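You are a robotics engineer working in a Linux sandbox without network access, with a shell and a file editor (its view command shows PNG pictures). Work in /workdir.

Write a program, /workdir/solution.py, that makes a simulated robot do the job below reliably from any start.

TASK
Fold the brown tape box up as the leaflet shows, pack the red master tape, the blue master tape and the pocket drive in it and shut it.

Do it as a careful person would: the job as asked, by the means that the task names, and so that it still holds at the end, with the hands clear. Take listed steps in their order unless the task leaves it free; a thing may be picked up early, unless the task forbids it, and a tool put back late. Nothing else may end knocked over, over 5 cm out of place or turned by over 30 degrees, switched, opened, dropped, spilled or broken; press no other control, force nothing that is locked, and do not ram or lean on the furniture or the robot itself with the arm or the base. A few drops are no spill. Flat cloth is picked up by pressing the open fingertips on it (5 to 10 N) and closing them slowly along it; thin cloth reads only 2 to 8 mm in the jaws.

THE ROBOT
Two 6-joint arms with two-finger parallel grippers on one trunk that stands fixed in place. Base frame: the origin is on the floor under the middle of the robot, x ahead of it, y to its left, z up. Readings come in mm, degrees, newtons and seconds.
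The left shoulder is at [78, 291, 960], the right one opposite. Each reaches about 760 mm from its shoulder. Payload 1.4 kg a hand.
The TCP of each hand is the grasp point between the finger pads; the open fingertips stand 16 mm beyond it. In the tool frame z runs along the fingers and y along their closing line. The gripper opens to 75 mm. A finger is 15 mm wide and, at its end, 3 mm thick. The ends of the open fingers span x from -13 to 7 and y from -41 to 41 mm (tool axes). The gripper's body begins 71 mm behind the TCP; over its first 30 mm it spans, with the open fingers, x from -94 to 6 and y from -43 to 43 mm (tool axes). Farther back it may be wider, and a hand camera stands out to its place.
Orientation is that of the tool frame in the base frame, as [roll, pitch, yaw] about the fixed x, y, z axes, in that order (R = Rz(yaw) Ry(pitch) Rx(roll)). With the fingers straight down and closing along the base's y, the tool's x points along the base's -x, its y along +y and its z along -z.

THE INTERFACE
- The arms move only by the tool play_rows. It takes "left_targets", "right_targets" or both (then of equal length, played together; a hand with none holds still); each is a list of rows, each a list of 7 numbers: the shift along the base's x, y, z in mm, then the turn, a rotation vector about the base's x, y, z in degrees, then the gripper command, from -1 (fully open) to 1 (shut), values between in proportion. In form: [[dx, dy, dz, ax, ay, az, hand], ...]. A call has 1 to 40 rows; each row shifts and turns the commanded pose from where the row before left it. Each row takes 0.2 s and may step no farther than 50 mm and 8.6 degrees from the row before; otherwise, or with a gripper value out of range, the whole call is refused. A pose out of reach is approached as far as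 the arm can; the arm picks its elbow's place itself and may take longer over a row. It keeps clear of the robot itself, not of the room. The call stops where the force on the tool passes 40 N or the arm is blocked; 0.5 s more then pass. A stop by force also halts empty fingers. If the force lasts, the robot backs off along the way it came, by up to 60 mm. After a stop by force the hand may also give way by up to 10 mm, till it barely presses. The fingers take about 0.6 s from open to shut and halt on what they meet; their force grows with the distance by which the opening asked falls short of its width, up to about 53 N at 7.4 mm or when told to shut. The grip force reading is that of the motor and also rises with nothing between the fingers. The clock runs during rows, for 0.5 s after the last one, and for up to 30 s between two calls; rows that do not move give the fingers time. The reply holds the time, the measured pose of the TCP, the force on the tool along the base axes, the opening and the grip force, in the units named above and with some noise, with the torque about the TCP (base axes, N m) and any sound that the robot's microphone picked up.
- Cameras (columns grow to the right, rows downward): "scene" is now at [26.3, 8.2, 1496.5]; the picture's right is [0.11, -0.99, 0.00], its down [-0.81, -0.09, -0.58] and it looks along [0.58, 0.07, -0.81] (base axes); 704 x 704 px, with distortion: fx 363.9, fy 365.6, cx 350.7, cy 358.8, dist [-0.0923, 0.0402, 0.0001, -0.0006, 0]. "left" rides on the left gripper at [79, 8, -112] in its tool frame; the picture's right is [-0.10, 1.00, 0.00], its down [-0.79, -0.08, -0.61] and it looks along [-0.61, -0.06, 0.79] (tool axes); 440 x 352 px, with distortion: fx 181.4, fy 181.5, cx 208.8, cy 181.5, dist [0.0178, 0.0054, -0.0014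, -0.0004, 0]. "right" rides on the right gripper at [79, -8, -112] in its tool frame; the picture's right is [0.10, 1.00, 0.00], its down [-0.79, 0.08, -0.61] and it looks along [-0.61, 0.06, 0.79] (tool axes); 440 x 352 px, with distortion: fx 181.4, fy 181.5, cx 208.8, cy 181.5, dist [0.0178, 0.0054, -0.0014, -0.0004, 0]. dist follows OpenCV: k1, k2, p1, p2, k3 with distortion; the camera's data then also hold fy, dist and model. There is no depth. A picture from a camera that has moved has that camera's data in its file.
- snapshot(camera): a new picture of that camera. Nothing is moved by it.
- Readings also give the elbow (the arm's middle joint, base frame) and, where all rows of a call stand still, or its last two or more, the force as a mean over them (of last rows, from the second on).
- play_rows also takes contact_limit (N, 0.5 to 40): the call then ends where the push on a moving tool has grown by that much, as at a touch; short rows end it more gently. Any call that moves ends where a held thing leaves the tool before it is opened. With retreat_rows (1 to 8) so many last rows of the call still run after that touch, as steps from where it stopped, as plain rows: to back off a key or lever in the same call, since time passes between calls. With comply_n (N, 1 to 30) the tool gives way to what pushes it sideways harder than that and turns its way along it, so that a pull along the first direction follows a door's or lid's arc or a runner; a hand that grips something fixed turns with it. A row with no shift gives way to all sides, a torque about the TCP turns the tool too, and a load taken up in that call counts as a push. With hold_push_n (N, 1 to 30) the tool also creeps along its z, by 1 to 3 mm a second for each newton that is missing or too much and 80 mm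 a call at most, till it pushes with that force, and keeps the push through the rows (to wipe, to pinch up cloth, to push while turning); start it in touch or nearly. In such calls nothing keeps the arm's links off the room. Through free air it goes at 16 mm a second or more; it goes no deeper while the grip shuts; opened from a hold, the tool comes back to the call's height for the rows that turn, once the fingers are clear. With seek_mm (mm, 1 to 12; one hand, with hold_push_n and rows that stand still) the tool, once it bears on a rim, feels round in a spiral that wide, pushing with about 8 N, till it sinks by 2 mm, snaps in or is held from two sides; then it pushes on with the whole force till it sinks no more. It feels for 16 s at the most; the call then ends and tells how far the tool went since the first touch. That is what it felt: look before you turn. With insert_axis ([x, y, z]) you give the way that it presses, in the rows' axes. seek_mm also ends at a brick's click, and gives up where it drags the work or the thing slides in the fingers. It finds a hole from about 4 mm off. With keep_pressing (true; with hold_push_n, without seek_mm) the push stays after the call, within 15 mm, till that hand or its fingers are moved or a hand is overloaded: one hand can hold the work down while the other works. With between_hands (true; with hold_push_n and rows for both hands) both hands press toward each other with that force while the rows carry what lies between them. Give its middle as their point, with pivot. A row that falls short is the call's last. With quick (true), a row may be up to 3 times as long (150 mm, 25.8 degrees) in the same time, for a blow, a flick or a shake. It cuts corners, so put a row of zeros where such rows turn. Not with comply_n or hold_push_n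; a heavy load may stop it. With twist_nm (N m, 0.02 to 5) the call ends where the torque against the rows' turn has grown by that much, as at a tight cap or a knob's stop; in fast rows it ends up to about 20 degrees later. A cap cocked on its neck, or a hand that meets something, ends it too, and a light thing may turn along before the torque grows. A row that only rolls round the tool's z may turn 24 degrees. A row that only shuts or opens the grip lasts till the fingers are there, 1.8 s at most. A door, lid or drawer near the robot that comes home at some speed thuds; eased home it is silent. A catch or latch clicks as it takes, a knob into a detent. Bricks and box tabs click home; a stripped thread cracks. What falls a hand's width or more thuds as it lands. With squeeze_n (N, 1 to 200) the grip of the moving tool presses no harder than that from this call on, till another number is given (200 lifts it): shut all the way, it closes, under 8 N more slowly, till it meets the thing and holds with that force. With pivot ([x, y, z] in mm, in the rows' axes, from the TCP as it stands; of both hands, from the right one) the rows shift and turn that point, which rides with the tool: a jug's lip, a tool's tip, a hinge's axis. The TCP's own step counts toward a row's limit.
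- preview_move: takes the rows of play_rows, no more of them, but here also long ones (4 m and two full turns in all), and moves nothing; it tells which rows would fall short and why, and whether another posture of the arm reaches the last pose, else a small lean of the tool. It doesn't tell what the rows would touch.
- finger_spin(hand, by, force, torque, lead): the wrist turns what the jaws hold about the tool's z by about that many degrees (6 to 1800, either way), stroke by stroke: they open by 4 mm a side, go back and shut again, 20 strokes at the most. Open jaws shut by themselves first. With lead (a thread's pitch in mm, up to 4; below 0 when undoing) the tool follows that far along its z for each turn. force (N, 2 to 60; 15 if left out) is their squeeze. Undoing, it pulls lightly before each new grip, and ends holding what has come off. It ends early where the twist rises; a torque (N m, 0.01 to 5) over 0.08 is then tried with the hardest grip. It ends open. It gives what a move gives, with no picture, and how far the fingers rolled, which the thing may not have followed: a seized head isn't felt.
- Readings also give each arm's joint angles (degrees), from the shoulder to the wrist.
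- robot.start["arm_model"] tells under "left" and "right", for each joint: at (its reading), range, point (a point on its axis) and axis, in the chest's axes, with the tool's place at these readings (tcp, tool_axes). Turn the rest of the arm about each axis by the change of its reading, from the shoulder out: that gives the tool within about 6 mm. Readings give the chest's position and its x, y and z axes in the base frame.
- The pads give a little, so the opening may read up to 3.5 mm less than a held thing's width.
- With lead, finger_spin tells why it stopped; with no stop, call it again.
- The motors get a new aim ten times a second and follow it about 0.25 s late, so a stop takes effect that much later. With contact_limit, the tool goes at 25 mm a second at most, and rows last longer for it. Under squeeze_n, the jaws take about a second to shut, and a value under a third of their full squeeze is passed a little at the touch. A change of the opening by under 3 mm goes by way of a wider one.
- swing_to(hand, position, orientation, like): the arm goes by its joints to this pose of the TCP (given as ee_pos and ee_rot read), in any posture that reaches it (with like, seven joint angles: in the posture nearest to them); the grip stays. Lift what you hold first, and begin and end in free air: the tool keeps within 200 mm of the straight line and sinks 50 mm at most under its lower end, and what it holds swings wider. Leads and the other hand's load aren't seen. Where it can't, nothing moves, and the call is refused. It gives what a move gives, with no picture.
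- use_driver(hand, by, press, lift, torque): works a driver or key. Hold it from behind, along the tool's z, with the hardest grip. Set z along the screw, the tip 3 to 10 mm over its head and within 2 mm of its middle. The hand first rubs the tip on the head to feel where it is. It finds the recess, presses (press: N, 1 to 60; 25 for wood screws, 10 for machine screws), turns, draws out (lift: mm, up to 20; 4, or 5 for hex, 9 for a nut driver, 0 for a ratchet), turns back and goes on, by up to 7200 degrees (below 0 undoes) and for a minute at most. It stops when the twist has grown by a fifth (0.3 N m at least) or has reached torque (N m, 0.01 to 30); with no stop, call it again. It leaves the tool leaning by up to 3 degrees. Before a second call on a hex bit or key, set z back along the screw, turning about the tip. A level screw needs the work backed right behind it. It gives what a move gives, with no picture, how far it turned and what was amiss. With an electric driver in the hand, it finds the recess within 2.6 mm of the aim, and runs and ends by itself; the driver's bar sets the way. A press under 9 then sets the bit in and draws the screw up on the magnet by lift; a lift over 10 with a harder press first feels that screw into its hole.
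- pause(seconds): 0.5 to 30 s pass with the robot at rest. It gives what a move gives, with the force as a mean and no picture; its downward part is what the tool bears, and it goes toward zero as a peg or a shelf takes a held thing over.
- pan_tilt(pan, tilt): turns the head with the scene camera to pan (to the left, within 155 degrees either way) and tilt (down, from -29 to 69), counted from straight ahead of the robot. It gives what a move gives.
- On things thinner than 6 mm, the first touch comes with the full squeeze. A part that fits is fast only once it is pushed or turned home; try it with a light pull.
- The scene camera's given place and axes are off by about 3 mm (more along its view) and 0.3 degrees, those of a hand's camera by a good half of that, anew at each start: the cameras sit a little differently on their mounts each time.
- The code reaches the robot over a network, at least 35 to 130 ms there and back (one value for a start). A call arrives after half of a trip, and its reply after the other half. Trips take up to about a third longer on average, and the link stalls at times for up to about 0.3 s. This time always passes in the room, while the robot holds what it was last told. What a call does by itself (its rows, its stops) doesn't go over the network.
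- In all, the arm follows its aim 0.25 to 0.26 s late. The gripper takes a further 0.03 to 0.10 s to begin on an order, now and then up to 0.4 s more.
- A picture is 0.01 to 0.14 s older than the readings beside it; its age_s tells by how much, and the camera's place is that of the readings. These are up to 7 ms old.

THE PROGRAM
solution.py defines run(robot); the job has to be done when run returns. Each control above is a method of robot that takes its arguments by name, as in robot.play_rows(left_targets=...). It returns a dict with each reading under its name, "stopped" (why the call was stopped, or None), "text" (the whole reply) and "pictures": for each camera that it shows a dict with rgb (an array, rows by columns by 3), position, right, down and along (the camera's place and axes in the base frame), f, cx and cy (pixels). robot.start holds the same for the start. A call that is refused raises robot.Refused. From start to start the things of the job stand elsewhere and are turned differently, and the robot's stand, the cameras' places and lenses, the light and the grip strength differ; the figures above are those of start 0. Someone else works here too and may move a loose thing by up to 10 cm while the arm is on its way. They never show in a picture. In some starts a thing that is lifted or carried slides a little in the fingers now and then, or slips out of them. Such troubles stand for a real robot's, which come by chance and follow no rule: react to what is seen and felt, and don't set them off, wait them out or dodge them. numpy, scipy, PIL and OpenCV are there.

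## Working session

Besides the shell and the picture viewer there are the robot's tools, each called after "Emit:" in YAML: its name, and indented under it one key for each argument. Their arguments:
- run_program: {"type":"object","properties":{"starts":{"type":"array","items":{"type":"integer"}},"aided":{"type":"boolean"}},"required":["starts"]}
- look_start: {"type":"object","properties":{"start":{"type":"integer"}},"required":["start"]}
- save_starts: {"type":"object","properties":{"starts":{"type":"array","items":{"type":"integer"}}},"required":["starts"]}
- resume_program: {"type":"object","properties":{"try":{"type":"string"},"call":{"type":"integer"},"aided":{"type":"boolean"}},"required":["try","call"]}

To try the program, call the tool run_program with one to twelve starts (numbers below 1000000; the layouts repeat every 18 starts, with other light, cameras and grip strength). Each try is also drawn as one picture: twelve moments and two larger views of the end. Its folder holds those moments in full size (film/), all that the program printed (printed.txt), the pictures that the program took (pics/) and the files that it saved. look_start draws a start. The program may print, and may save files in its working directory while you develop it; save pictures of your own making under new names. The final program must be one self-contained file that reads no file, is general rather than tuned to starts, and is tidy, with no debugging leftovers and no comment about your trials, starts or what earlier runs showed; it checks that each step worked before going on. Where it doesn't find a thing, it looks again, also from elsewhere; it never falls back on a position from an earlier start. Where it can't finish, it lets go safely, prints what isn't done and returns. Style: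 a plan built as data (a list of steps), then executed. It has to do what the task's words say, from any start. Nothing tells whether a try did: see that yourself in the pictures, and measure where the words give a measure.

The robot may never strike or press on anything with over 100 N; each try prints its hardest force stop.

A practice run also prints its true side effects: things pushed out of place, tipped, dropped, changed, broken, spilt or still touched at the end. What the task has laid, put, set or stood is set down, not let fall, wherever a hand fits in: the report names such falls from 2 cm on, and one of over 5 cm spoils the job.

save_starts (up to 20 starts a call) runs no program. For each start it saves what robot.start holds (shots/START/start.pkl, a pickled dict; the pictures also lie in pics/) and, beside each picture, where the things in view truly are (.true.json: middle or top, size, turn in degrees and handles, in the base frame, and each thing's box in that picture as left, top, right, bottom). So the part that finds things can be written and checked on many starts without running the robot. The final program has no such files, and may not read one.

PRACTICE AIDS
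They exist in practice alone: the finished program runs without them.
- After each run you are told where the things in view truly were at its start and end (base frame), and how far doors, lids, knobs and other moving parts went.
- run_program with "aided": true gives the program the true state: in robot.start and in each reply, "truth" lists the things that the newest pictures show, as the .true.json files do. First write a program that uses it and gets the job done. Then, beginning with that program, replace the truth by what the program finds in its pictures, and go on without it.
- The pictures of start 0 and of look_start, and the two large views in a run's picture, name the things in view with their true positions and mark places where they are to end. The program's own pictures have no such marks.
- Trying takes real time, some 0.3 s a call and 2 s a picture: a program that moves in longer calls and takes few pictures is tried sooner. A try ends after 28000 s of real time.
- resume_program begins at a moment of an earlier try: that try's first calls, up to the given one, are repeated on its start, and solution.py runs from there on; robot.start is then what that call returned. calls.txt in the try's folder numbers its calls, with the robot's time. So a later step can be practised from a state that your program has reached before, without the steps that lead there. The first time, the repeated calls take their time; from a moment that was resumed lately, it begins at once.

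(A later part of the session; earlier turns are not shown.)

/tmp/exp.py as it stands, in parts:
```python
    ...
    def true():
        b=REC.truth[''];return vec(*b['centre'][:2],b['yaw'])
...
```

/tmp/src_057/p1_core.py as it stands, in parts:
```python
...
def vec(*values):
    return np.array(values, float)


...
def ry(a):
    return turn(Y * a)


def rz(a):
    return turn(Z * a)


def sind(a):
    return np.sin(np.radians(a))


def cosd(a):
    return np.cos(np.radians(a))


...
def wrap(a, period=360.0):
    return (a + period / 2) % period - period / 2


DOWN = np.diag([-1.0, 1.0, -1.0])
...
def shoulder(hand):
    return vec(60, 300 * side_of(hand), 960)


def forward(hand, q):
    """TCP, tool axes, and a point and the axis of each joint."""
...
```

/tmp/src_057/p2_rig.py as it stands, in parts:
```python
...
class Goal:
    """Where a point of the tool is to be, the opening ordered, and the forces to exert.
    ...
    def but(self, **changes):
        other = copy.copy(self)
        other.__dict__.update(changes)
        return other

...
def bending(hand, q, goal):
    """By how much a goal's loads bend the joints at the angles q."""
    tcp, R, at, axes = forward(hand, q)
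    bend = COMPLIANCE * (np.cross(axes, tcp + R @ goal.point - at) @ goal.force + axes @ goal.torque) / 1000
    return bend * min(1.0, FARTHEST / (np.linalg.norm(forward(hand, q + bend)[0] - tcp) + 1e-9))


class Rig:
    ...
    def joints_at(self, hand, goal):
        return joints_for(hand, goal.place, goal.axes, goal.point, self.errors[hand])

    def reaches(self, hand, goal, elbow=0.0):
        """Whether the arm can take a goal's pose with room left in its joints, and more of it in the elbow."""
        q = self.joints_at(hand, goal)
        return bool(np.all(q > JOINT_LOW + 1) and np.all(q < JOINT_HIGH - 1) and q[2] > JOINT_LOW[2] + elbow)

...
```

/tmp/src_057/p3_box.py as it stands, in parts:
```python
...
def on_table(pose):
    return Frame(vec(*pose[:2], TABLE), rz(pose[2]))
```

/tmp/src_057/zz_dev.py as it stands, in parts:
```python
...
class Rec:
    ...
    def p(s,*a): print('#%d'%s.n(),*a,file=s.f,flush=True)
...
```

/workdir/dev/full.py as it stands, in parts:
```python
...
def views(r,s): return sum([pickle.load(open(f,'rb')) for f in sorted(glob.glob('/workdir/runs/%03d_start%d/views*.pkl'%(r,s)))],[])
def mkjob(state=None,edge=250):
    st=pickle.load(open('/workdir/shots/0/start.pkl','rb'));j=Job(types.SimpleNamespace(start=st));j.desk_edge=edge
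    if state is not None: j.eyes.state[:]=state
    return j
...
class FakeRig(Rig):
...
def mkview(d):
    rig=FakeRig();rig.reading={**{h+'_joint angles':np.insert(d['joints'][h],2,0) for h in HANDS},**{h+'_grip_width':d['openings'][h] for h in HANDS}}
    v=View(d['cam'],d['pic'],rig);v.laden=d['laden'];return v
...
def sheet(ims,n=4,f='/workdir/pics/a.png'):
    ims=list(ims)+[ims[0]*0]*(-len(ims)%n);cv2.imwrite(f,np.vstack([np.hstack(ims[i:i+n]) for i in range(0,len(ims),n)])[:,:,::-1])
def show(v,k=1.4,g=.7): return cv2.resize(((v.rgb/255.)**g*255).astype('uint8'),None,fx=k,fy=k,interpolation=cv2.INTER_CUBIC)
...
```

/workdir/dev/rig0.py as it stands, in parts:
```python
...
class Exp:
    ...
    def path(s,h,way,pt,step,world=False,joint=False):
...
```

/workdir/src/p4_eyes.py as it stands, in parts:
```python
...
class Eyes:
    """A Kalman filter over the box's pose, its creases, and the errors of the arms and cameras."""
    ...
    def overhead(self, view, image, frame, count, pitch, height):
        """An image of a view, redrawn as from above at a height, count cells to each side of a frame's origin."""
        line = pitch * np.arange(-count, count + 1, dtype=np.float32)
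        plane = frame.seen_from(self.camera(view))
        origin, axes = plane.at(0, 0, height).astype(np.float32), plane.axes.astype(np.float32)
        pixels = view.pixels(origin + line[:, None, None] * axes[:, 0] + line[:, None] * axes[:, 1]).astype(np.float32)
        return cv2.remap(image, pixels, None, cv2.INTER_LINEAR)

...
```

```bash
cd /workdir; sed -n 1,48p runs/057_start107/log.txt | cut -c1-200; grep -h -A3 "  drag " runs/05[0-7]_*/log.txt | grep "drag\|slid" | cut -c1-130 | awk '/  drag /{printf "\n"} {sub(/^#[0-9]+ +/,""); printf "%s | ", $0}' | sed 's/  */ /g' | cut -c1-230; python3 -c "
import pickle;s=pickle.load(open('shots/0/start.pkl','rb'));print([k for k in s])"
```

```text
#0 ===== find the box and the things t=0 box(497,71,0)4/0 
#3 desk 352.5
#16 ===== put the things aside t=25 
#19 item r blue tape 0.66 [ 592. -216.  121.] [0.1 6.5 1. ]
#20   drag blue tape [ 592. -216.  121.] [-25.  25.   0.]
#21 slid r want [ 575 -199   16] is [ 567 -189   16] F [ 3 -1 14] w0  
#26   dragged blue tape [ 565. -186.  120.]
#29 item r blue tape 0.69 [ 564. -185.  122.] [-1.  6.  1.]
#32 grasp r want [  49 -266    6] is [  51 -264    6] F [-1  0  1] w57  
#35 put r want [ -70 -483    6] is [ -71 -483    7] F [ 3 -1  4] w57  
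#42 item r pocket drive 0.65 [ 730. -126.  122.] [-1.   5.1 -4. ]
#43   drag pocket drive [ 730. -126.  122.] [-58. -16.   0.]
#44   (: the arm was blocked (hand on)
#44 slid r want [ 683 -139   16] is [ 680 -144    6] F [1 0 0] w0  
#45   (the arm was blocked (hand on)
#51 item s pocket drive 0.35 [ 688. -145.  152.] [-14.7   5.2  27. ]
#51   dragged pocket drive [ 688. -145.  152.]
#54 item r pocket drive 0.42 [ 702. -169.   32.] [ -1.  -18.7  87. ]
#57 item r pocket drive 0.46 [ 692. -190.   48.] [-11.3 -40.3 -77. ]
#60 item r pocket drive 0.39 [ 704. -167.   34.] [  1.4 -16.8  89. ]
#63 item r pocket drive 0.44 [ 692. -188.   50.] [-11.3 -37.7 -75. ]
#66 item r pocket drive 0.36 [ 713. -171.   48.] [ 10.  -20.8 -77. ]
#69 item r pocket drive 0.46 [ 693. -187.   50.] [-10.3 -37.2 -75. ]
#72 item r pocket drive 0.40 [ 704. -171.   36.] [  1.1 -21.4 -89. ]
#73   drag pocket drive [ 704. -171.   36.] [-58.  16.   0.]
#74 slid r want [ 657 -159   16] is [ 648 -164    1] F [ 5 -1  5] w0  
#79 item s blue tape 0.47 [ 462. -408.   -2.] [ 5.5  3.8 -1. ]
#79   dragged pocket drive [ 729. -127.  126.]
#82 item r pocket drive 0.66 [ 727. -128.  125.] [-0.8  5.2 -1. ]
#83   drag pocket drive [ 727. -128.  125.] [-58. -16.   0.]
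#84   (: the arm was blocked (hand on)
#84 slid r want [ 680 -141   16] is [ 677 -146    6] F [1 0 0] w0  
#85   (the arm was blocked (hand on)
#91 item s blue tape 0.47 [ 462. -408.   -1.] [5.5 3.5 0. ]
#91 item s pocket drive 0.33 [ 684. -149.  134.] [-17.    3.1   9. ]
#91   dragged pocket drive [ 684. -149.  134.]
#94 item r pocket drive 0.35 [ 698. -146.  136.] [-2.7  6.3 11. ]
#95   drag pocket drive [ 698. -146.  136.] [-58. -16.   0.]
#96   (: the force on the tool passed)
#99 TROUBLE a move was stopped: stopped in row 15 (right hand): the force on the tool passed its limit at 40 N (the readings are from after the stop); the command 
#107 item r pocket drive 0.47 [ 671. -164.  127.] [-0.9  6.2  6. ]
#110 item r pocket drive 0.46 [ 671. -167.  121.] [-0.7  2.8  0. ]
#111   drag pocket drive [ 671. -167.  121.] [-121.  -32.    0.]
#112   (: the arm was blocked (hand on)
#112 slid r want [ 561 -197   16] is [ 566 -198   20] F [ 0 -1  1] w0  
#119 item s blue tape 0.47 [ 462. -411.  177.] [ 5.4  0.8 -2. ]
#119   dragged pocket drive [ 557. -200.  122.]
#119 ===== fold up the far side t=244 

drag pocket drive [515. -96. 19.] [-34. 9. 0.] | slid r want [489 -89 16] is [474 -88 16] F [ 5 -1 16] w0 | dragged pocket drive [475. -92. 22.] | 
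drag blue tape [725. -80. 120.] [-121. -32. 0.] | slid r want [ 612 -110 16] is [ 616 -110 22] F [-1 0 0] w0 | 
drag blue tape [ 631. -106. 116.] [-87. -23. 0.] | slid r want [ 552 -127 16] is [ 543 -130 14] F [ 2 2 12] w0 | dragged blue tape [ 537. -136. 121.] | 
drag pocket drive [ 604. -191. 33.] [-108. 62. 0.] | slid r want [ 503 -132 16] is [ 488 -131 14] F [ 4 -2 14] w0 box(356,58,1)30/0 | dragged pocket drive [ 487. -126. 42.] | 
drag red tape [ 230. -150. 127.] [60. 0. 0.] | slid r want [ 282 -150 16] is [ 318 -136 17] F [-4 0 18] w0 | dragged red tape [ 324. -133. 127.] | 
drag pocket drive [ 548. -156. 163.] [-64. 64. 0.] | slid r want [490 -98 16] is [482 -91 17] F [ 5 -2 17] w0 | dragged pocket drive [476. -89. 162.] | 
drag blue tape [ 598. -215. 120.] [-17. 30. 0.] | slid r want [ 585 -192 16] is [ 578 -178 13] F [ 2 -2 14] w0 | dragged blue tape [ 578. -179. 120.] | 
drag pocket drive [ 734. -124. 119.] [-121. -32. 0.] | slid r want [ 621 -154 16] is [ 625 -157 20] F [0 0 1] w0 box(491,73,0)3/0 | 
drag pocket drive [ 620. -159. 123.] [-42. -42. 0.] | slid r want [ 583 -196 16] is [ 577 -205 13] F [ 3 2 12] w0 | dragged pocket drive [ 578. -208. 130.] | 
drag pocket drive [ 576. -207. 125.] [25. 25. 0.] | slid r want [ 596 -188 16] is [ 620 -167 14] F [ 0 -1 14] w0 | dragged pocket drive [ 632. -174. 128.] | 
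drag pocket drive [ 629. -166. 128.] [-52. -30. 0.] | slid r want [ 584 -192 16] is [ 577 -199 13] F [ 4 3 12] w0 | dragged pocket drive [ 578. -201. 121.] | 
drag pocket drive [514. -94. 21.] [-34. 9. 0.] | slid r want [488 -87 16] is [474 -86 16] F [ 4 0 16] w0 | dragged pocket drive [474. -92. 22.] | 
drag blue tape [726. -79. 122.] [-121. -32. 0.] | slid r want [ 613 -109 16] is [ 617 -111 21] F [0 0 0] w0 | 
drag blue tape [ 638. -107. 107.] [-125. 0. 0.] | slid r want [ 521 -107 16] is [ 514 -107 15] F [ 2 -1 11] w0 | dragged blue tape [ 511. -110. 117.] | 
drag pocket drive [ 605. -190. 32.] [-108. 62. 0.] | slid r want [ 503 -132 16] is [ 489 -132 14] F [ 3 -3 14] w0 box(357,58,0)31/0 | dragged pocket drive [ 485. -126. 38.] | 
drag pocket drive [515. -94. 20.] [-34. 9. 0.] | slid r want [489 -87 16] is [475 -86 16] F [ 5 -1 15] w0 | dragged pocket drive [474. -92. 22.] | 
drag blue tape [726. -80. 122.] [-121. -32. 0.] | slid r want [ 613 -110 16] is [ 603 -112 0] F [5 1 4] w0 | dragged blue tape [810. -53. 117.] | 
drag blue tape [810. -53. 118.] [-121. -32. 0.] | 
drag pocket drive [ 605. -189. 33.] [-108. 62. 0.] | slid r want [ 503 -131 16] is [ 489 -131 14] F [ 4 -1 15] w0 box(355,58,1)30/0 | dragged pocket drive [ 487. -126. 44.] | 
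drag blue tape [516. -85. 57.] [-34. 9. 0.] | slid r want [493 -78 16] is [462 -80 11] F [ 4 0 15] w0 | dragged blue tape [453. -80. 54.] | 
drag pocket drive [663. -86. 19.] [-121. -32. 0.] | slid r want [ 553 -116 16] is [ 546 -117 11] F [2 0 9] w0 | dragged pocket drive [ 541. -123. 22.] | 
drag pocket drive [ 548. -123. 19.] [-58. 16. 0.] | slid r want [ 501 -110 16] is [ 476 -107 12] F [ 4 -1 15] w0 | dragged pocket drive [ 467. -109. 15.] | 
drag pocket drive [ 562. -133. 165.] [-60. 0. 0.] | slid r want [ 513 -133 16] is [ 494 -135 11] F [ 4 0 14] w0 | dragged pocket drive [ 492. -136. 167.] | 
drag blue tape [623. -41. 5.] [-108. -63. 0.] | slid r want [524 -98 16] is [ 515 -100 12] F [ 2 2 10] w0 | dragged blue tape [ 515. -104. 6.] | 
drag blue tape [ 512. -105. 8.] [-35. 0. 0.] | slid r want [ 488 -105 16] is [ 456 -111 12] F [ 4 0 15] w0 | dragged blue tape [ 454. -115. 6.] | 
drag red tape [ 563. -257. 157.] [-30. -52. 0.] | slid r want [ 539 -300 16] is [ 525 -317 14] F [ 1 3 14] w0 | dragged red tape [ 524. -327. 152.] | 
drag blue tape [645. -47. 124.] [-108. -63. 0.] | slid r want [ 546 -104 16] is [ 546 -105 17] F [1 1 0] w0 box(474,159,0)3/0 | dragged blue tape [ 540. -110. 125.] | 
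drag red tape [249. -67. 103.] [108. -63. 0.] | slid r want [ 348 -124 16] is [ 370 -132 14] F [-4 2 15] w0 | dragged red tape [ 381. -134. 104.] | 
drag pocket drive [541. -42. 97.] [-35. 0. 0.] | slid r want [517 -42 16] is [496 -47 13] F [ 6 2 12] w0 | dragged pocket drive [510. -37. 92.] | 
drag pocket drive [ 601. -193. 156.] [-90. 0. 0.] | slid r want [ 522 -193 16] is [ 512 -187 -3] F [8 1 6] w0 | dragged pocket drive [ 601. -250. 136.] | 
drag pocket drive [ 596. -254. 155.] [-88. 88. 0.] | slid r want [ 516 -173 16] is [ 504 -164 12] F [ 2 -3 14] w0 box(524,87,1)25/0 | dragged pocket drive [ 507. -152. 154.] | 
drag pocket drive [ 591. -267. 57.] [-121. 32. 0.] | slid r want [ 480 -238 16] is [ 461 -236 11] F [ 4 0 14] w0 | dragged pocket drive [ 459. -237. 57.] | 
drag pocket drive [514. -45. 165.] [-60. 0. 0.] | slid r want [465 -45 16] is [450 -46 13] F [ 4 1 14] w0 | dragged pocket drive [494. -24. 171.] | 
drag pocket drive [490. -25. 176.] [-58. 16. 0.] | slid r want [442 -12 16] is [429 -10 14] F [ 5 0 15] w0 | dragged pocket drive [428. -8. 163.] | 
drag pocket drive [ 589. -264. 57.] [-121. 32. 0.] | slid r want [ 479 -234 16] is [ 466 -231 14] F [ 5 -2 16] w0 | dragged pocket drive [ 461. -231. 58.] | 
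drag blue tape [ 646. -122. 60.] [-121. -32. 0.] | slid r want [ 536 -151 16] is [ 528 -154 13] F [ 3 0 11] w0 | dragged blue tape [ 530. -155. 60.] | 
drag blue tape [ 592. -216. 121.] [-25. 25. 0.] | slid r want [ 575 -199 16] is [ 567 -189 16] F [ 3 -1 14] w0 | dragged blue tape [ 565. -186. 120.] | 
drag pocket drive [ 730. -126. 122.] [-58. -16. 0.] | slid r want [ 683 -139 16] is [ 680 -144 6] F [1 0 0] w0 | 
drag pocket drive [ 704. -171. 36.] [-58. 16. 0.] | slid r want [ 657 -159 16] is [ 648 -164 1] F [ 5 -1 5] w0 | dragged pocket drive [ 729. -127. 126.] | 
drag pocket drive [ 727. -128. 125.] [-58. -16. 0.] | slid r want [ 680 -141 16] is [ 677 -146 6] F [1 0 0] w0 | 
drag pocket drive [ 698. -146. 136.] [-58. -16. 0.] | 
drag pocket drive [ 671. -167. 121.] [-121. -32. 0.] | slid r want [ 561 -197 16] is [ 566 -198 20] F [ 0 -1 1] w0 | 
drag pocket drive [ 518. -100. 22.] [-35. 0. 0.] | slid r want [ 494 -100 16] is [ 470 -104 12] F [ 4 0 15] w0 | dragged pocket drive [ 469. -110. 22.] | 
drag blue tape [723. -88. 121.] [-58. -16. 0.] | slid r want [ 676 -101 16] is [ 677 -101 18] F [ 0 0 -1] w0 | 
drag blue tape [ 672. -104. 119.] [-58. -16. 0.] | slid r want [ 625 -117 16] is [ 615 -119 11] F [2 0 8] w0 | dragged blue tape [ 614. -130. 103.] | 
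drag blue tape [ 619. -122. 119.] [-87. 23. 0.] | slid r want [ 543 -102 16] is [ 530 -100 11] F [ 1 0 12] w0 | dragged blue tape [ 527. -102. 119.] | 
drag pocket drive [ 609. -190. 32.] [-87. 23. 0.] | slid r want [ 532 -170 16] is [ 512 -172 11] F [ 3 -2 13] w0 box(397,33,1)32/0 | dragged pocket drive [ 510. -167. 30.] | 
drag pocket drive [ 620. -163. 26.] [-121. -32. 0.] | slid r want [ 510 -193 16] is [ 499 -195 12] F [ 3 -1 12] w0 | dragged pocket drive [ 497. -198. 27.] | 
drag red tape [ 232. -148. 126.] [60. 0. 0.] | slid r want [ 281 -148 16] is [ 320 -134 17] F [-3 -1 17] w0 | dragged red tape [ 330. -131. 127.] | 
['stopped', 'text', 'time', 'left_ee_pos', 'left_ee_rot', 'left_contact_force', 'left_torque', 'left_grip_width', 'left_grasp_force', 'left_joint angles', 'left_elbow', 'right_ee_pos', 'right_ee_rot', 'right_contact_force', 'right_torque', 'right_grip_width', 'right_grasp_force', 'right_joint angles', 'right_elbow', 'chest position', 'chest axes', 'head pan, tilt', 'pictures', 'arm_model']
```

```bash
cd /workdir; cat > /tmp/a.py <<'EOF'
import sys;sys.path.insert(0,'/workdir/dev')
from full import *
V=views(57,107);j=mkjob(V[8]['state'])
rig=j.rig
for d in range(560,770,15):
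    spot=shoulder('right')+d*vec(cosd(16),sind(16),0);spot[2]=766
    o=[]
    for elbow in (2,8,15):
        outward=16
        l=next((l for l in range(0,80) if rig.reaches('right',Goal(spot,rz(outward)@ry(-l)@rz(90)@DOWN,0),elbow)),None);o.append(l)
    g=Goal(spot,rz(16)@ry(-(o[2] or 70))@rz(90)@DOWN,0,force=0) if 0 else Goal(spot,rz(16)@ry(-(o[2] or 70))@rz(90)@DOWN,0).but(force=-1*Z)
    q=rig.joints_at('right',g);b=bending('right',q,g)
    print(d,o,q.round(),'mm/N',(forward('right',q+b)[0]-forward('right',q)[0]).round(1))
EOF
python3 /tmp/a.py; python3 dev/calls.py 57 107:43-45 107:83-85 107:96-96 107:112-112; grep -h "blocked" -r runs/057_start107/printed.txt | head -3; python3 - <<'EOF'
import pickle
L=pickle.load(open('/workdir/runs/057_start107/log.pkl','rb'))
print(L[44][2]['stopped']);print(len(L[44][1]['right_targets']))
import numpy as np
print(np.round(L[44][1]['right_targets'],1))
EOF
```

```text
560 [9, 10, 11] [ 19.  70.  41.  59.  89. -86.] mm/N [-3.2 -0.4 -4.9]
575 [12, 13, 14] [ 19.  71.  40.  57.  89. -86.] mm/N [-3.6 -0.5 -5.3]
590 [16, 16, 18] [ 19.  71.  42.  51.  89. -86.] mm/N [-4.  -0.7 -5.8]
605 [19, 20, 21] [ 19.  72.  40.  48.  89. -86.] mm/N [-4.4 -0.8 -6.4]
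620 [22, 23, 25] [ 19.  72.  42.  42.  90. -86.] mm/N [-4.8 -1.  -7. ]
635 [26, 27, 28] [ 19.  74.  40.  40.  90. -86.] mm/N [-5.  -1.1 -7.6]
650 [30, 31, 32] [ 19.  74.  41.  34.  90. -86.] mm/N [-5.3 -1.2 -8.3]
665 [33, 34, 36] [ 19.  76.  41.  29.  90. -86.] mm/N [-5.6 -1.3 -9.1]
680 [37, 38, 40] [ 19.  77.  40.  24.  90. -87.] mm/N [-5.8 -1.4 -9.8]
695 [42, 43, 45] [ 19.  78.  41.  17.  91. -87.] mm/N [ -5.9  -1.5 -10.8]
710 [46, 48, 50] [ 19.  80.  41.  10.  91. -87.] mm/N [ -5.9  -1.5 -11.7]
725 [52, 53, 56] [ 19.  83.  40.   2.  91. -87.] mm/N [ -5.8  -1.5 -12.7]
740 [58, 61, 65] [ 19.  87.  40. -11.  91. -88.] mm/N [ -5.4  -1.5 -14. ]
755 [70, None, None] [ 19.  96.  27. -12.  91. -88.] mm/N [ -4.9  -1.4 -14.9]
107 #43 r 3/3  tip [ 229 -215   52] q [ 18  78  33  25  90 -87] ord-q [ 0  1 -1  1  0  0] lag [ 0  2 -4] F [-5 -2  0] w0
107 #44 r 19/19 : the arm was blocked  tip [ 168 -233    6] q [ 18  64  72   0  92 -87] ord-q [ 0  2  3 10 -2  2] lag [-59 -10 -64] F [1 0 0] w0
107 #45 r 3/3  the arm was blocked ( tip [ 167 -234    6] q [ 18  64  74  -1  91 -87] ord-q [ 0  2  3  9 -2  1] lag [-58 -11 -65] F [0 0 0] w0
107 #83 r 3/3  tip [ 226 -217   52] q [ 18  76  36  23  90 -87] ord-q [ 0  1 -1  0  0  0] lag [ 0  1 -3] F [-5 -2  0] w0
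107 #84 r 19/19 : the arm was blocked  tip [ 165 -235    6] q [ 18  64  74  -1  92 -86] ord-q [ 0  2  2 11 -2  1] lag [-59 -10 -63] F [1 0 0] w0
107 #85 r 3/3  the arm was blocked ( tip [ 163 -235    5] q [ 18  63  76  -2  91 -87] ord-q [ 0  2  3  9 -2  1] lag [-57 -12 -64] F [2 0 0] w0
107 #96 r 15/19 : the force on the too tip [ 171 -243   22] q [ 17  67  56  23  92 -87] ord-q [ 0  0 11  5 -3  2] lag [-84 -16 -75] F [0 0 0] w0
107 #112 r 26/26 : the arm was blocked  tip [  51 -279   20] q [ 16  43 102   5  90 -86] ord-q [ 0  4  3 13 -2  2] lag [-82 -17 -60] F [ 0 -1  1] w0
stopped in row 19 (right hand): the arm was blocked (hand on something outside); the commanded pose is now the measured one
19
[[  0.4   0.1 -12.1   0.1  -0.2  -0.    1. ]
 [ -0.3  -0.1 -11.9  -0.    0.1  -0.    1. ]
 [  0.1   0.   -5.7   0.   -0.   -0.    1. ]
 [  0.3   0.1  -5.3   0.   -0.1  -0.    1. ]
 [-23.2  -5.3 -40.2  -1.1   6.7  -0.    1. ]
 [-26.2  -6.2 -37.3  -1.2   6.7  -0.1   1. ]
 [ -2.7  -0.6  -3.5  -0.1   0.7  -0.    1. ]
 [ -0.6  -0.2  -0.8  -0.    0.2  -0.    1. ]
 [ -1.9  -1.9   0.6  -0.4   0.5  -0.3   1. ]
 [ -1.7  -1.6   0.3  -0.4   0.5  -0.3   1. ]
 [ -8.8  -2.2   4.7   0.   -0.1  -0.    1. ]
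 [ -9.2  -2.4   0.6  -0.    0.1  -0.    1. ]
 [ -9.1  -2.5   0.6  -0.    0.1  -0.    1. ]
 [ -9.1  -2.5   0.5  -0.    0.1  -0.    1. ]
 [ -9.1  -2.5   0.5  -0.    0.1  -0.    1. ]
 [ -9.   -2.5   0.5  -0.    0.1  -0.    1. ]
 [ -9.   -2.5   0.5  -0.    0.1  -0.    1. ]
 [  0.    0.    0.    0.    0.    0.    1. ]
 [  0.    0.    0.    0.    0.    0.    1. ]]
```

```bash
cd /workdir; cat > /tmp/a.py <<'EOF'
import sys;sys.path.insert(0,'/workdir/dev')
from full import *
ims=[]
for r,s in ((57,90),(57,107)):
    V=views(r,s)
    for d in V:
        if d.get('item') and d['cam']=='right' and d['pose'][0]>700:
            E=Eyes(FakeRig());E.state[:]=d['state'];v=mkview(d)
            ims.append(show(v,1.6)[::-1,::-1].copy());break
    d=[d for d in V if d.get('item') and d['cam']=='scene'][0];E=Eyes(FakeRig());E.state[:]=d['state'];v=mkview(d)
    im=E.overhead(v,v.rgb,on_table((740,-100,0)),281,0.6,0)[::-1,::-1].astype('uint8').copy()
    o=np.zeros_like(ims[-1]);o[:563,:563]=im[:563,:563];ims.append(o)
sheet(ims,2)
EOF
python3 /tmp/a.py
```

```text
(no output)
```

View /workdir/pics/a.png

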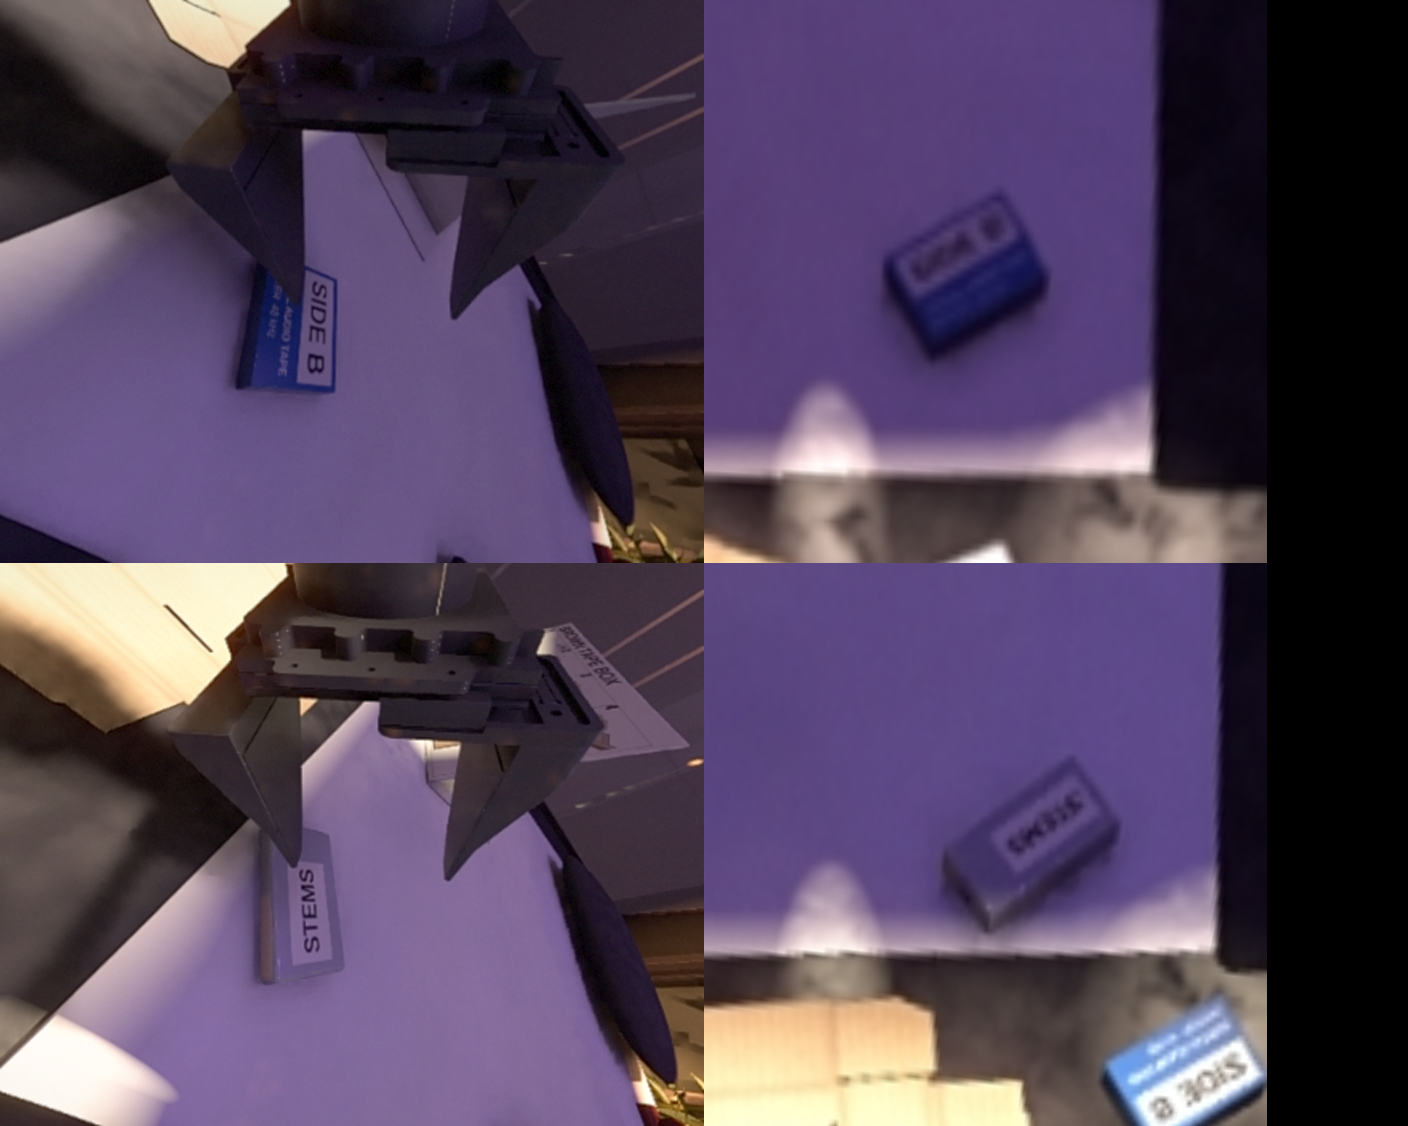

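```bash
cd /workdir; python3 - <<'EOF'
import json
for s in range(18):
    T=json.load(open(f'shots/{s}/pics/000_scene.true.json'))['things']
    print(s,[(t['name'][:4],[round(c,1) for c in t['centre']],round(t['yaw'])) for t in T if 'box' not in t['name']])
EOF
python3 - <<'EOF'
import sys;sys.path.insert(0,'/workdir/dev')
from full import *
last=None
for d in views(57,107)[:60]:
    t=[(np.round(t['centre'],1).tolist(),round(t['yaw']),round(t.get('tilt',0))) for t in d['items'] if 'drive' in t['name']]
    if t and t!=last: print(d['n'],t);last=t
EOF
```

```text
0 [('mast', [380.0, -229.0, 758.0], -100), ('mast', [735.0, -81.0, 758.0], -60), ('pock', [519.0, -97.0, 758.0], 22)]
1 [('mast', [309.0, -217.0, 758.0], -99), ('mast', [509.0, -84.0, 758.0], -125), ('pock', [659.0, -80.0, 758.0], -162)]
2 [('mast', [401.0, -340.0, 758.0], -48), ('mast', [438.0, -197.0, 761.0], -91), ('pock', [609.0, -185.0, 758.0], 33)]
3 [('mast', [390.0, -104.0, 758.0], 150), ('mast', [473.0, -275.0, 758.0], 6), ('pock', [512.0, -102.0, 758.0], -81)]
4 [('mast', [416.0, -272.0, 758.0], -10), ('mast', [473.0, -385.0, 758.0], -96), ('pock', [329.0, -387.0, 758.0], -90)]
5 [('mast', [380.0, -98.0, 758.0], 16), ('mast', [622.0, -43.0, 758.0], -172), ('pock', [559.0, -134.0, 758.0], -16)]
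6 [('mast', [557.0, -254.0, 758.0], -25), ('mast', [648.0, -42.0, 758.0], 125), ('pock', [460.0, -130.0, 758.0], -90)]
7 [('mast', [368.0, -218.0, 758.0], 171), ('mast', [503.0, -296.0, 758.0], -176), ('pock', [621.0, -168.0, 758.0], -153)]
8 [('mast', [255.0, -68.0, 758.0], -76), ('mast', [389.0, -7.0, 758.0], 40), ('pock', [542.0, -41.0, 758.0], 97)]
9 [('mast', [229.0, -148.0, 758.0], -53), ('mast', [291.0, -273.0, 758.0], -155), ('pock', [460.0, -122.0, 758.0], -17)]
10 [('mast', [407.0, -374.0, 758.0], -90), ('mast', [476.0, -271.0, 758.0], -92), ('pock', [603.0, -180.0, 758.0], 155)]
11 [('mast', [404.0, -179.0, 758.0], 56), ('mast', [376.0, -44.0, 758.0], -145), ('pock', [517.0, -44.0, 758.0], 165)]
12 [('mast', [302.0, -277.0, 758.0], 100), ('mast', [303.0, -181.0, 758.0], 171), ('pock', [416.0, -202.0, 758.0], 146)]
13 [('mast', [396.0, -310.0, 758.0], 153), ('mast', [507.0, -436.0, 758.0], 161), ('pock', [591.0, -269.0, 758.0], -122)]
14 [('mast', [359.0, -167.0, 760.0], -66), ('mast', [283.0, -289.0, 758.0], 136), ('pock', [508.0, -250.0, 760.0], 91)]
15 [('mast', [456.0, -270.0, 758.0], -42), ('mast', [650.0, -115.0, 758.0], -119), ('pock', [450.0, -161.0, 758.0], 171)]
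16 [('mast', [351.0, -312.0, 758.0], -113), ('mast', [351.0, -173.0, 758.0], 123), ('pock', [569.0, -156.0, 758.0], -60)]
17 [('mast', [485.0, -302.0, 758.0], -7), ('mast', [592.0, -222.0, 758.0], 120), ('pock', [731.0, -131.0, 758.0], 126)]
3 [([731.0, -131.0, 758.0], 126, 0)]
51 [([703.0, -150.0, 775.0], 125, 90)]
79 [([728.0, -133.0, 758.0], 126, 0)]
91 [([701.0, -152.0, 775.0], 125, 90)]
104 [([672.0, -170.0, 758.0], 121, 180)]
119 [([556.0, -204.0, 758.0], 121, 180)]
```

```bash
cd /workdir; cat > /tmp/a.py <<'EOF'
import sys;sys.path.insert(0,'/workdir/dev')
from full import *
import os
rows=[]
for f in sorted(glob.glob('/workdir/runs/05[2-7]_*/views00.pkl')):
    r,s=map(int,re.findall(r'\d+',f.split('/')[-2]));last={}
    for d in views(r,s):
        if not d.get('item'): continue
        n=d['item']
        if d['cam']=='right' and n in last and d['items']:
            T=[t for t in d['items'] if ('drive' in t['name'])==('drive' in n)];p=d['pose']
            if not T: continue
            t=min(T,key=lambda t:np.hypot(*(p[:2]-t['centre'][:2])))
            e=max(np.hypot(*(p[:2]-t['centre'][:2])),abs(wrap(p[2]-t['yaw'],180)))
            mv=np.hypot(*(p[:2]-last[n][:2]))
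            if mv<60: rows.append((r,s,d['n'],n[:4],round(d['score'],2),round(mv),round(abs(wrap(p[2]-last[n][2],180))),round(e)))
        last[n]=d['pose']
print(len(rows),'scores of good',np.percentile([x[4] for x in rows if x[7]<10],[0,2,5,20,50]))
for x in rows:
    if x[5]>11 or x[6]>9 or x[7]>9: print(x)
EOF
python3 /tmp/a.py
```

```text
221 scores of good [0.3 0.4 0.5 0.6 0.7]
(52, 18, 29, 'blue', 0.48, 8, 0, 10)
(52, 20, 756, 'pock', 0.29, 32, 77, 79)
(52, 20, 762, 'pock', 0.36, 35, 38, 357)
(52, 20, 765, 'pock', 0.24, 30, 22, 327)
(52, 20, 772, 'pock', 0.18, 33, 65, 512)
(52, 20, 779, 'pock', 0.34, 36, 37, 353)
(52, 20, 782, 'pock', 0.22, 29, 22, 324)
(52, 20, 788, 'pock', 0.42, 30, 0, 164)
(52, 20, 791, 'pock', 0.47, 40, 5, 194)
(52, 20, 802, 'pock', 0.31, 32, 51, 151)
(52, 20, 808, 'pock', 0.26, 32, 8, 364)
(52, 20, 814, 'pock', 0.35, 32, 42, 196)
(52, 20, 817, 'pock', 0.35, 26, 30, 206)
(52, 20, 820, 'pock', 0.41, 39, 40, 243)
(52, 20, 823, 'pock', 0.33, 25, 30, 228)
(52, 20, 826, 'pock', 0.43, 29, 3, 252)
(52, 20, 829, 'pock', 0.41, 14, 79, 261)
(52, 68, 616, 'red ', 0.46, 17, 80, 81)
(52, 68, 626, 'red ', 0.38, 11, 14, 14)
(52, 68, 636, 'red ', 0.37, 18, 21, 23)
(52, 68, 646, 'red ', 0.39, 10, 13, 14)
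(52, 68, 656, 'red ', 0.37, 8, 10, 12)
(52, 68, 666, 'red ', 0.4, 11, 24, 23)
(52, 68, 676, 'red ', 0.38, 22, 25, 19)
(52, 68, 679, 'red ', 0.48, 19, 26, 22)
(52, 68, 695, 'blue', 0.72, 5, 1, 17)
(52, 71, 19, 'blue', 0.64, 2, 1, 10)
(53, 18, 42, 'blue', 0.52, 9, 2, 11)
(53, 20, 42, 'pock', 0.47, 23, 79, 89)
(53, 20, 45, 'pock', 0.61, 18, 88, 5)
(53, 63, 42, 'pock', 0.4, 12, 10, 90)
(53, 71, 29, 'blue', 0.72, 4, 1, 11)
(53, 71, 42, 'pock', 0.36, 25, 56, 56)
(53, 71, 45, 'pock', 0.46, 23, 59, 5)
(53, 71, 48, 'pock', 0.38, 23, 58, 55)
(53, 71, 51, 'pock', 0.45, 22, 52, 4)
(53, 71, 54, 'pock', 0.39, 5, 10, 8)
(53, 71, 66, 'pock', 0.6, 4, 1, 10)
(53, 71, 86, 'pock', 0.46, 8, 0, 10)
(54, 18, 54, 'blue', 0.54, 3, 13, 11)
(54, 20, 42, 'pock', 0.5, 18, 59, 66)
(55, 18, 42, 'blue', 0.51, 8, 4, 10)
(55, 18, 52, 'blue', 0.22, 14, 88, 86)
(55, 20, 42, 'pock', 0.58, 7, 15, 4)
(56, 73, 29, 'blue', 0.51, 13, 84, 84)
(56, 73, 62, 'pock', 0.49, 29, 80, 85)
(56, 73, 66, 'pock', 0.48, 30, 89, 6)
(56, 73, 80, 'pock', 0.66, 5, 2, 10)
(56, 80, 55, 'pock', 0.37, 27, 29, 28)
(56, 80, 59, 'pock', 0.46, 35, 27, 10)
(56, 80, 63, 'pock', 0.4, 18, 9, 10)
(56, 80, 67, 'pock', 0.53, 11, 10, 2)
(56, 82, 19, 'pock', 0.5, 29, 89, 87)
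(56, 82, 22, 'pock', 0.55, 30, 87, 10)
(56, 82, 25, 'pock', 0.47, 24, 85, 85)
(56, 82, 28, 'pock', 0.48, 29, 59, 26)
(56, 82, 31, 'pock', 0.47, 25, 60, 86)
(56, 82, 34, 'pock', 0.53, 23, 90, 8)
(56, 82, 37, 'pock', 0.46, 6, 3, 13)
(56, 82, 47, 'pock', 0.42, 30, 67, 85)
(56, 82, 50, 'pock', 0.55, 27, 85, 8)
(56, 82, 53, 'pock', 0.48, 28, 85, 85)
(56, 82, 56, 'pock', 0.5, 30, 83, 11)
(56, 82, 59, 'pock', 0.46, 27, 86, 88)
(56, 82, 62, 'pock', 0.5, 35, 62, 26)
(56, 82, 65, 'pock', 0.47, 13, 27, 12)
(56, 85, 19, 'pock', 0.66, 0, 24, 2)
(57, 107, 54, 'pock', 0.42, 28, 60, 87)
(57, 107, 57, 'pock', 0.46, 24, 16, 77)
(57, 107, 60, 'pock', 0.39, 27, 14, 89)
(57, 107, 63, 'pock', 0.44, 24, 16, 75)
(57, 107, 66, 'pock', 0.36, 27, 2, 77)
(57, 107, 69, 'pock', 0.46, 26, 2, 75)
(57, 107, 72, 'pock', 0.4, 19, 14, 89)
(57, 107, 94, 'pock', 0.35, 15, 2, 11)
(57, 107, 107, 'pock', 0.47, 33, 9, 6)
(57, 90, 42, 'blue', 0.5, 12, 1, 13)
(57, 90, 64, 'blue', 0.63, 9, 16, 3)
(57, 90, 74, 'blue', 0.55, 32, 3, 27)
(57, 90, 77, 'blue', 0.58, 25, 4, 6)
(57, 90, 581, 'blue', 0.72, 3, 6, 11)
(57, 90, 600, 'pock', 0.85, 4, 1, 10)
(57, 92, 36, 'blue', 0.43, 44, 12, 141)
(57, 92, 39, 'blue', 0.37, 43, 8, 158)
(57, 92, 42, 'blue', 0.4, 31, 4, 134)
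(57, 92, 45, 'blue', 0.45, 13, 53, 125)
(57, 94, 487, 'blue', 0.73, 9, 3, 11)
(57, 94, 506, 'pock', 0.89, 8, 4, 10)
```

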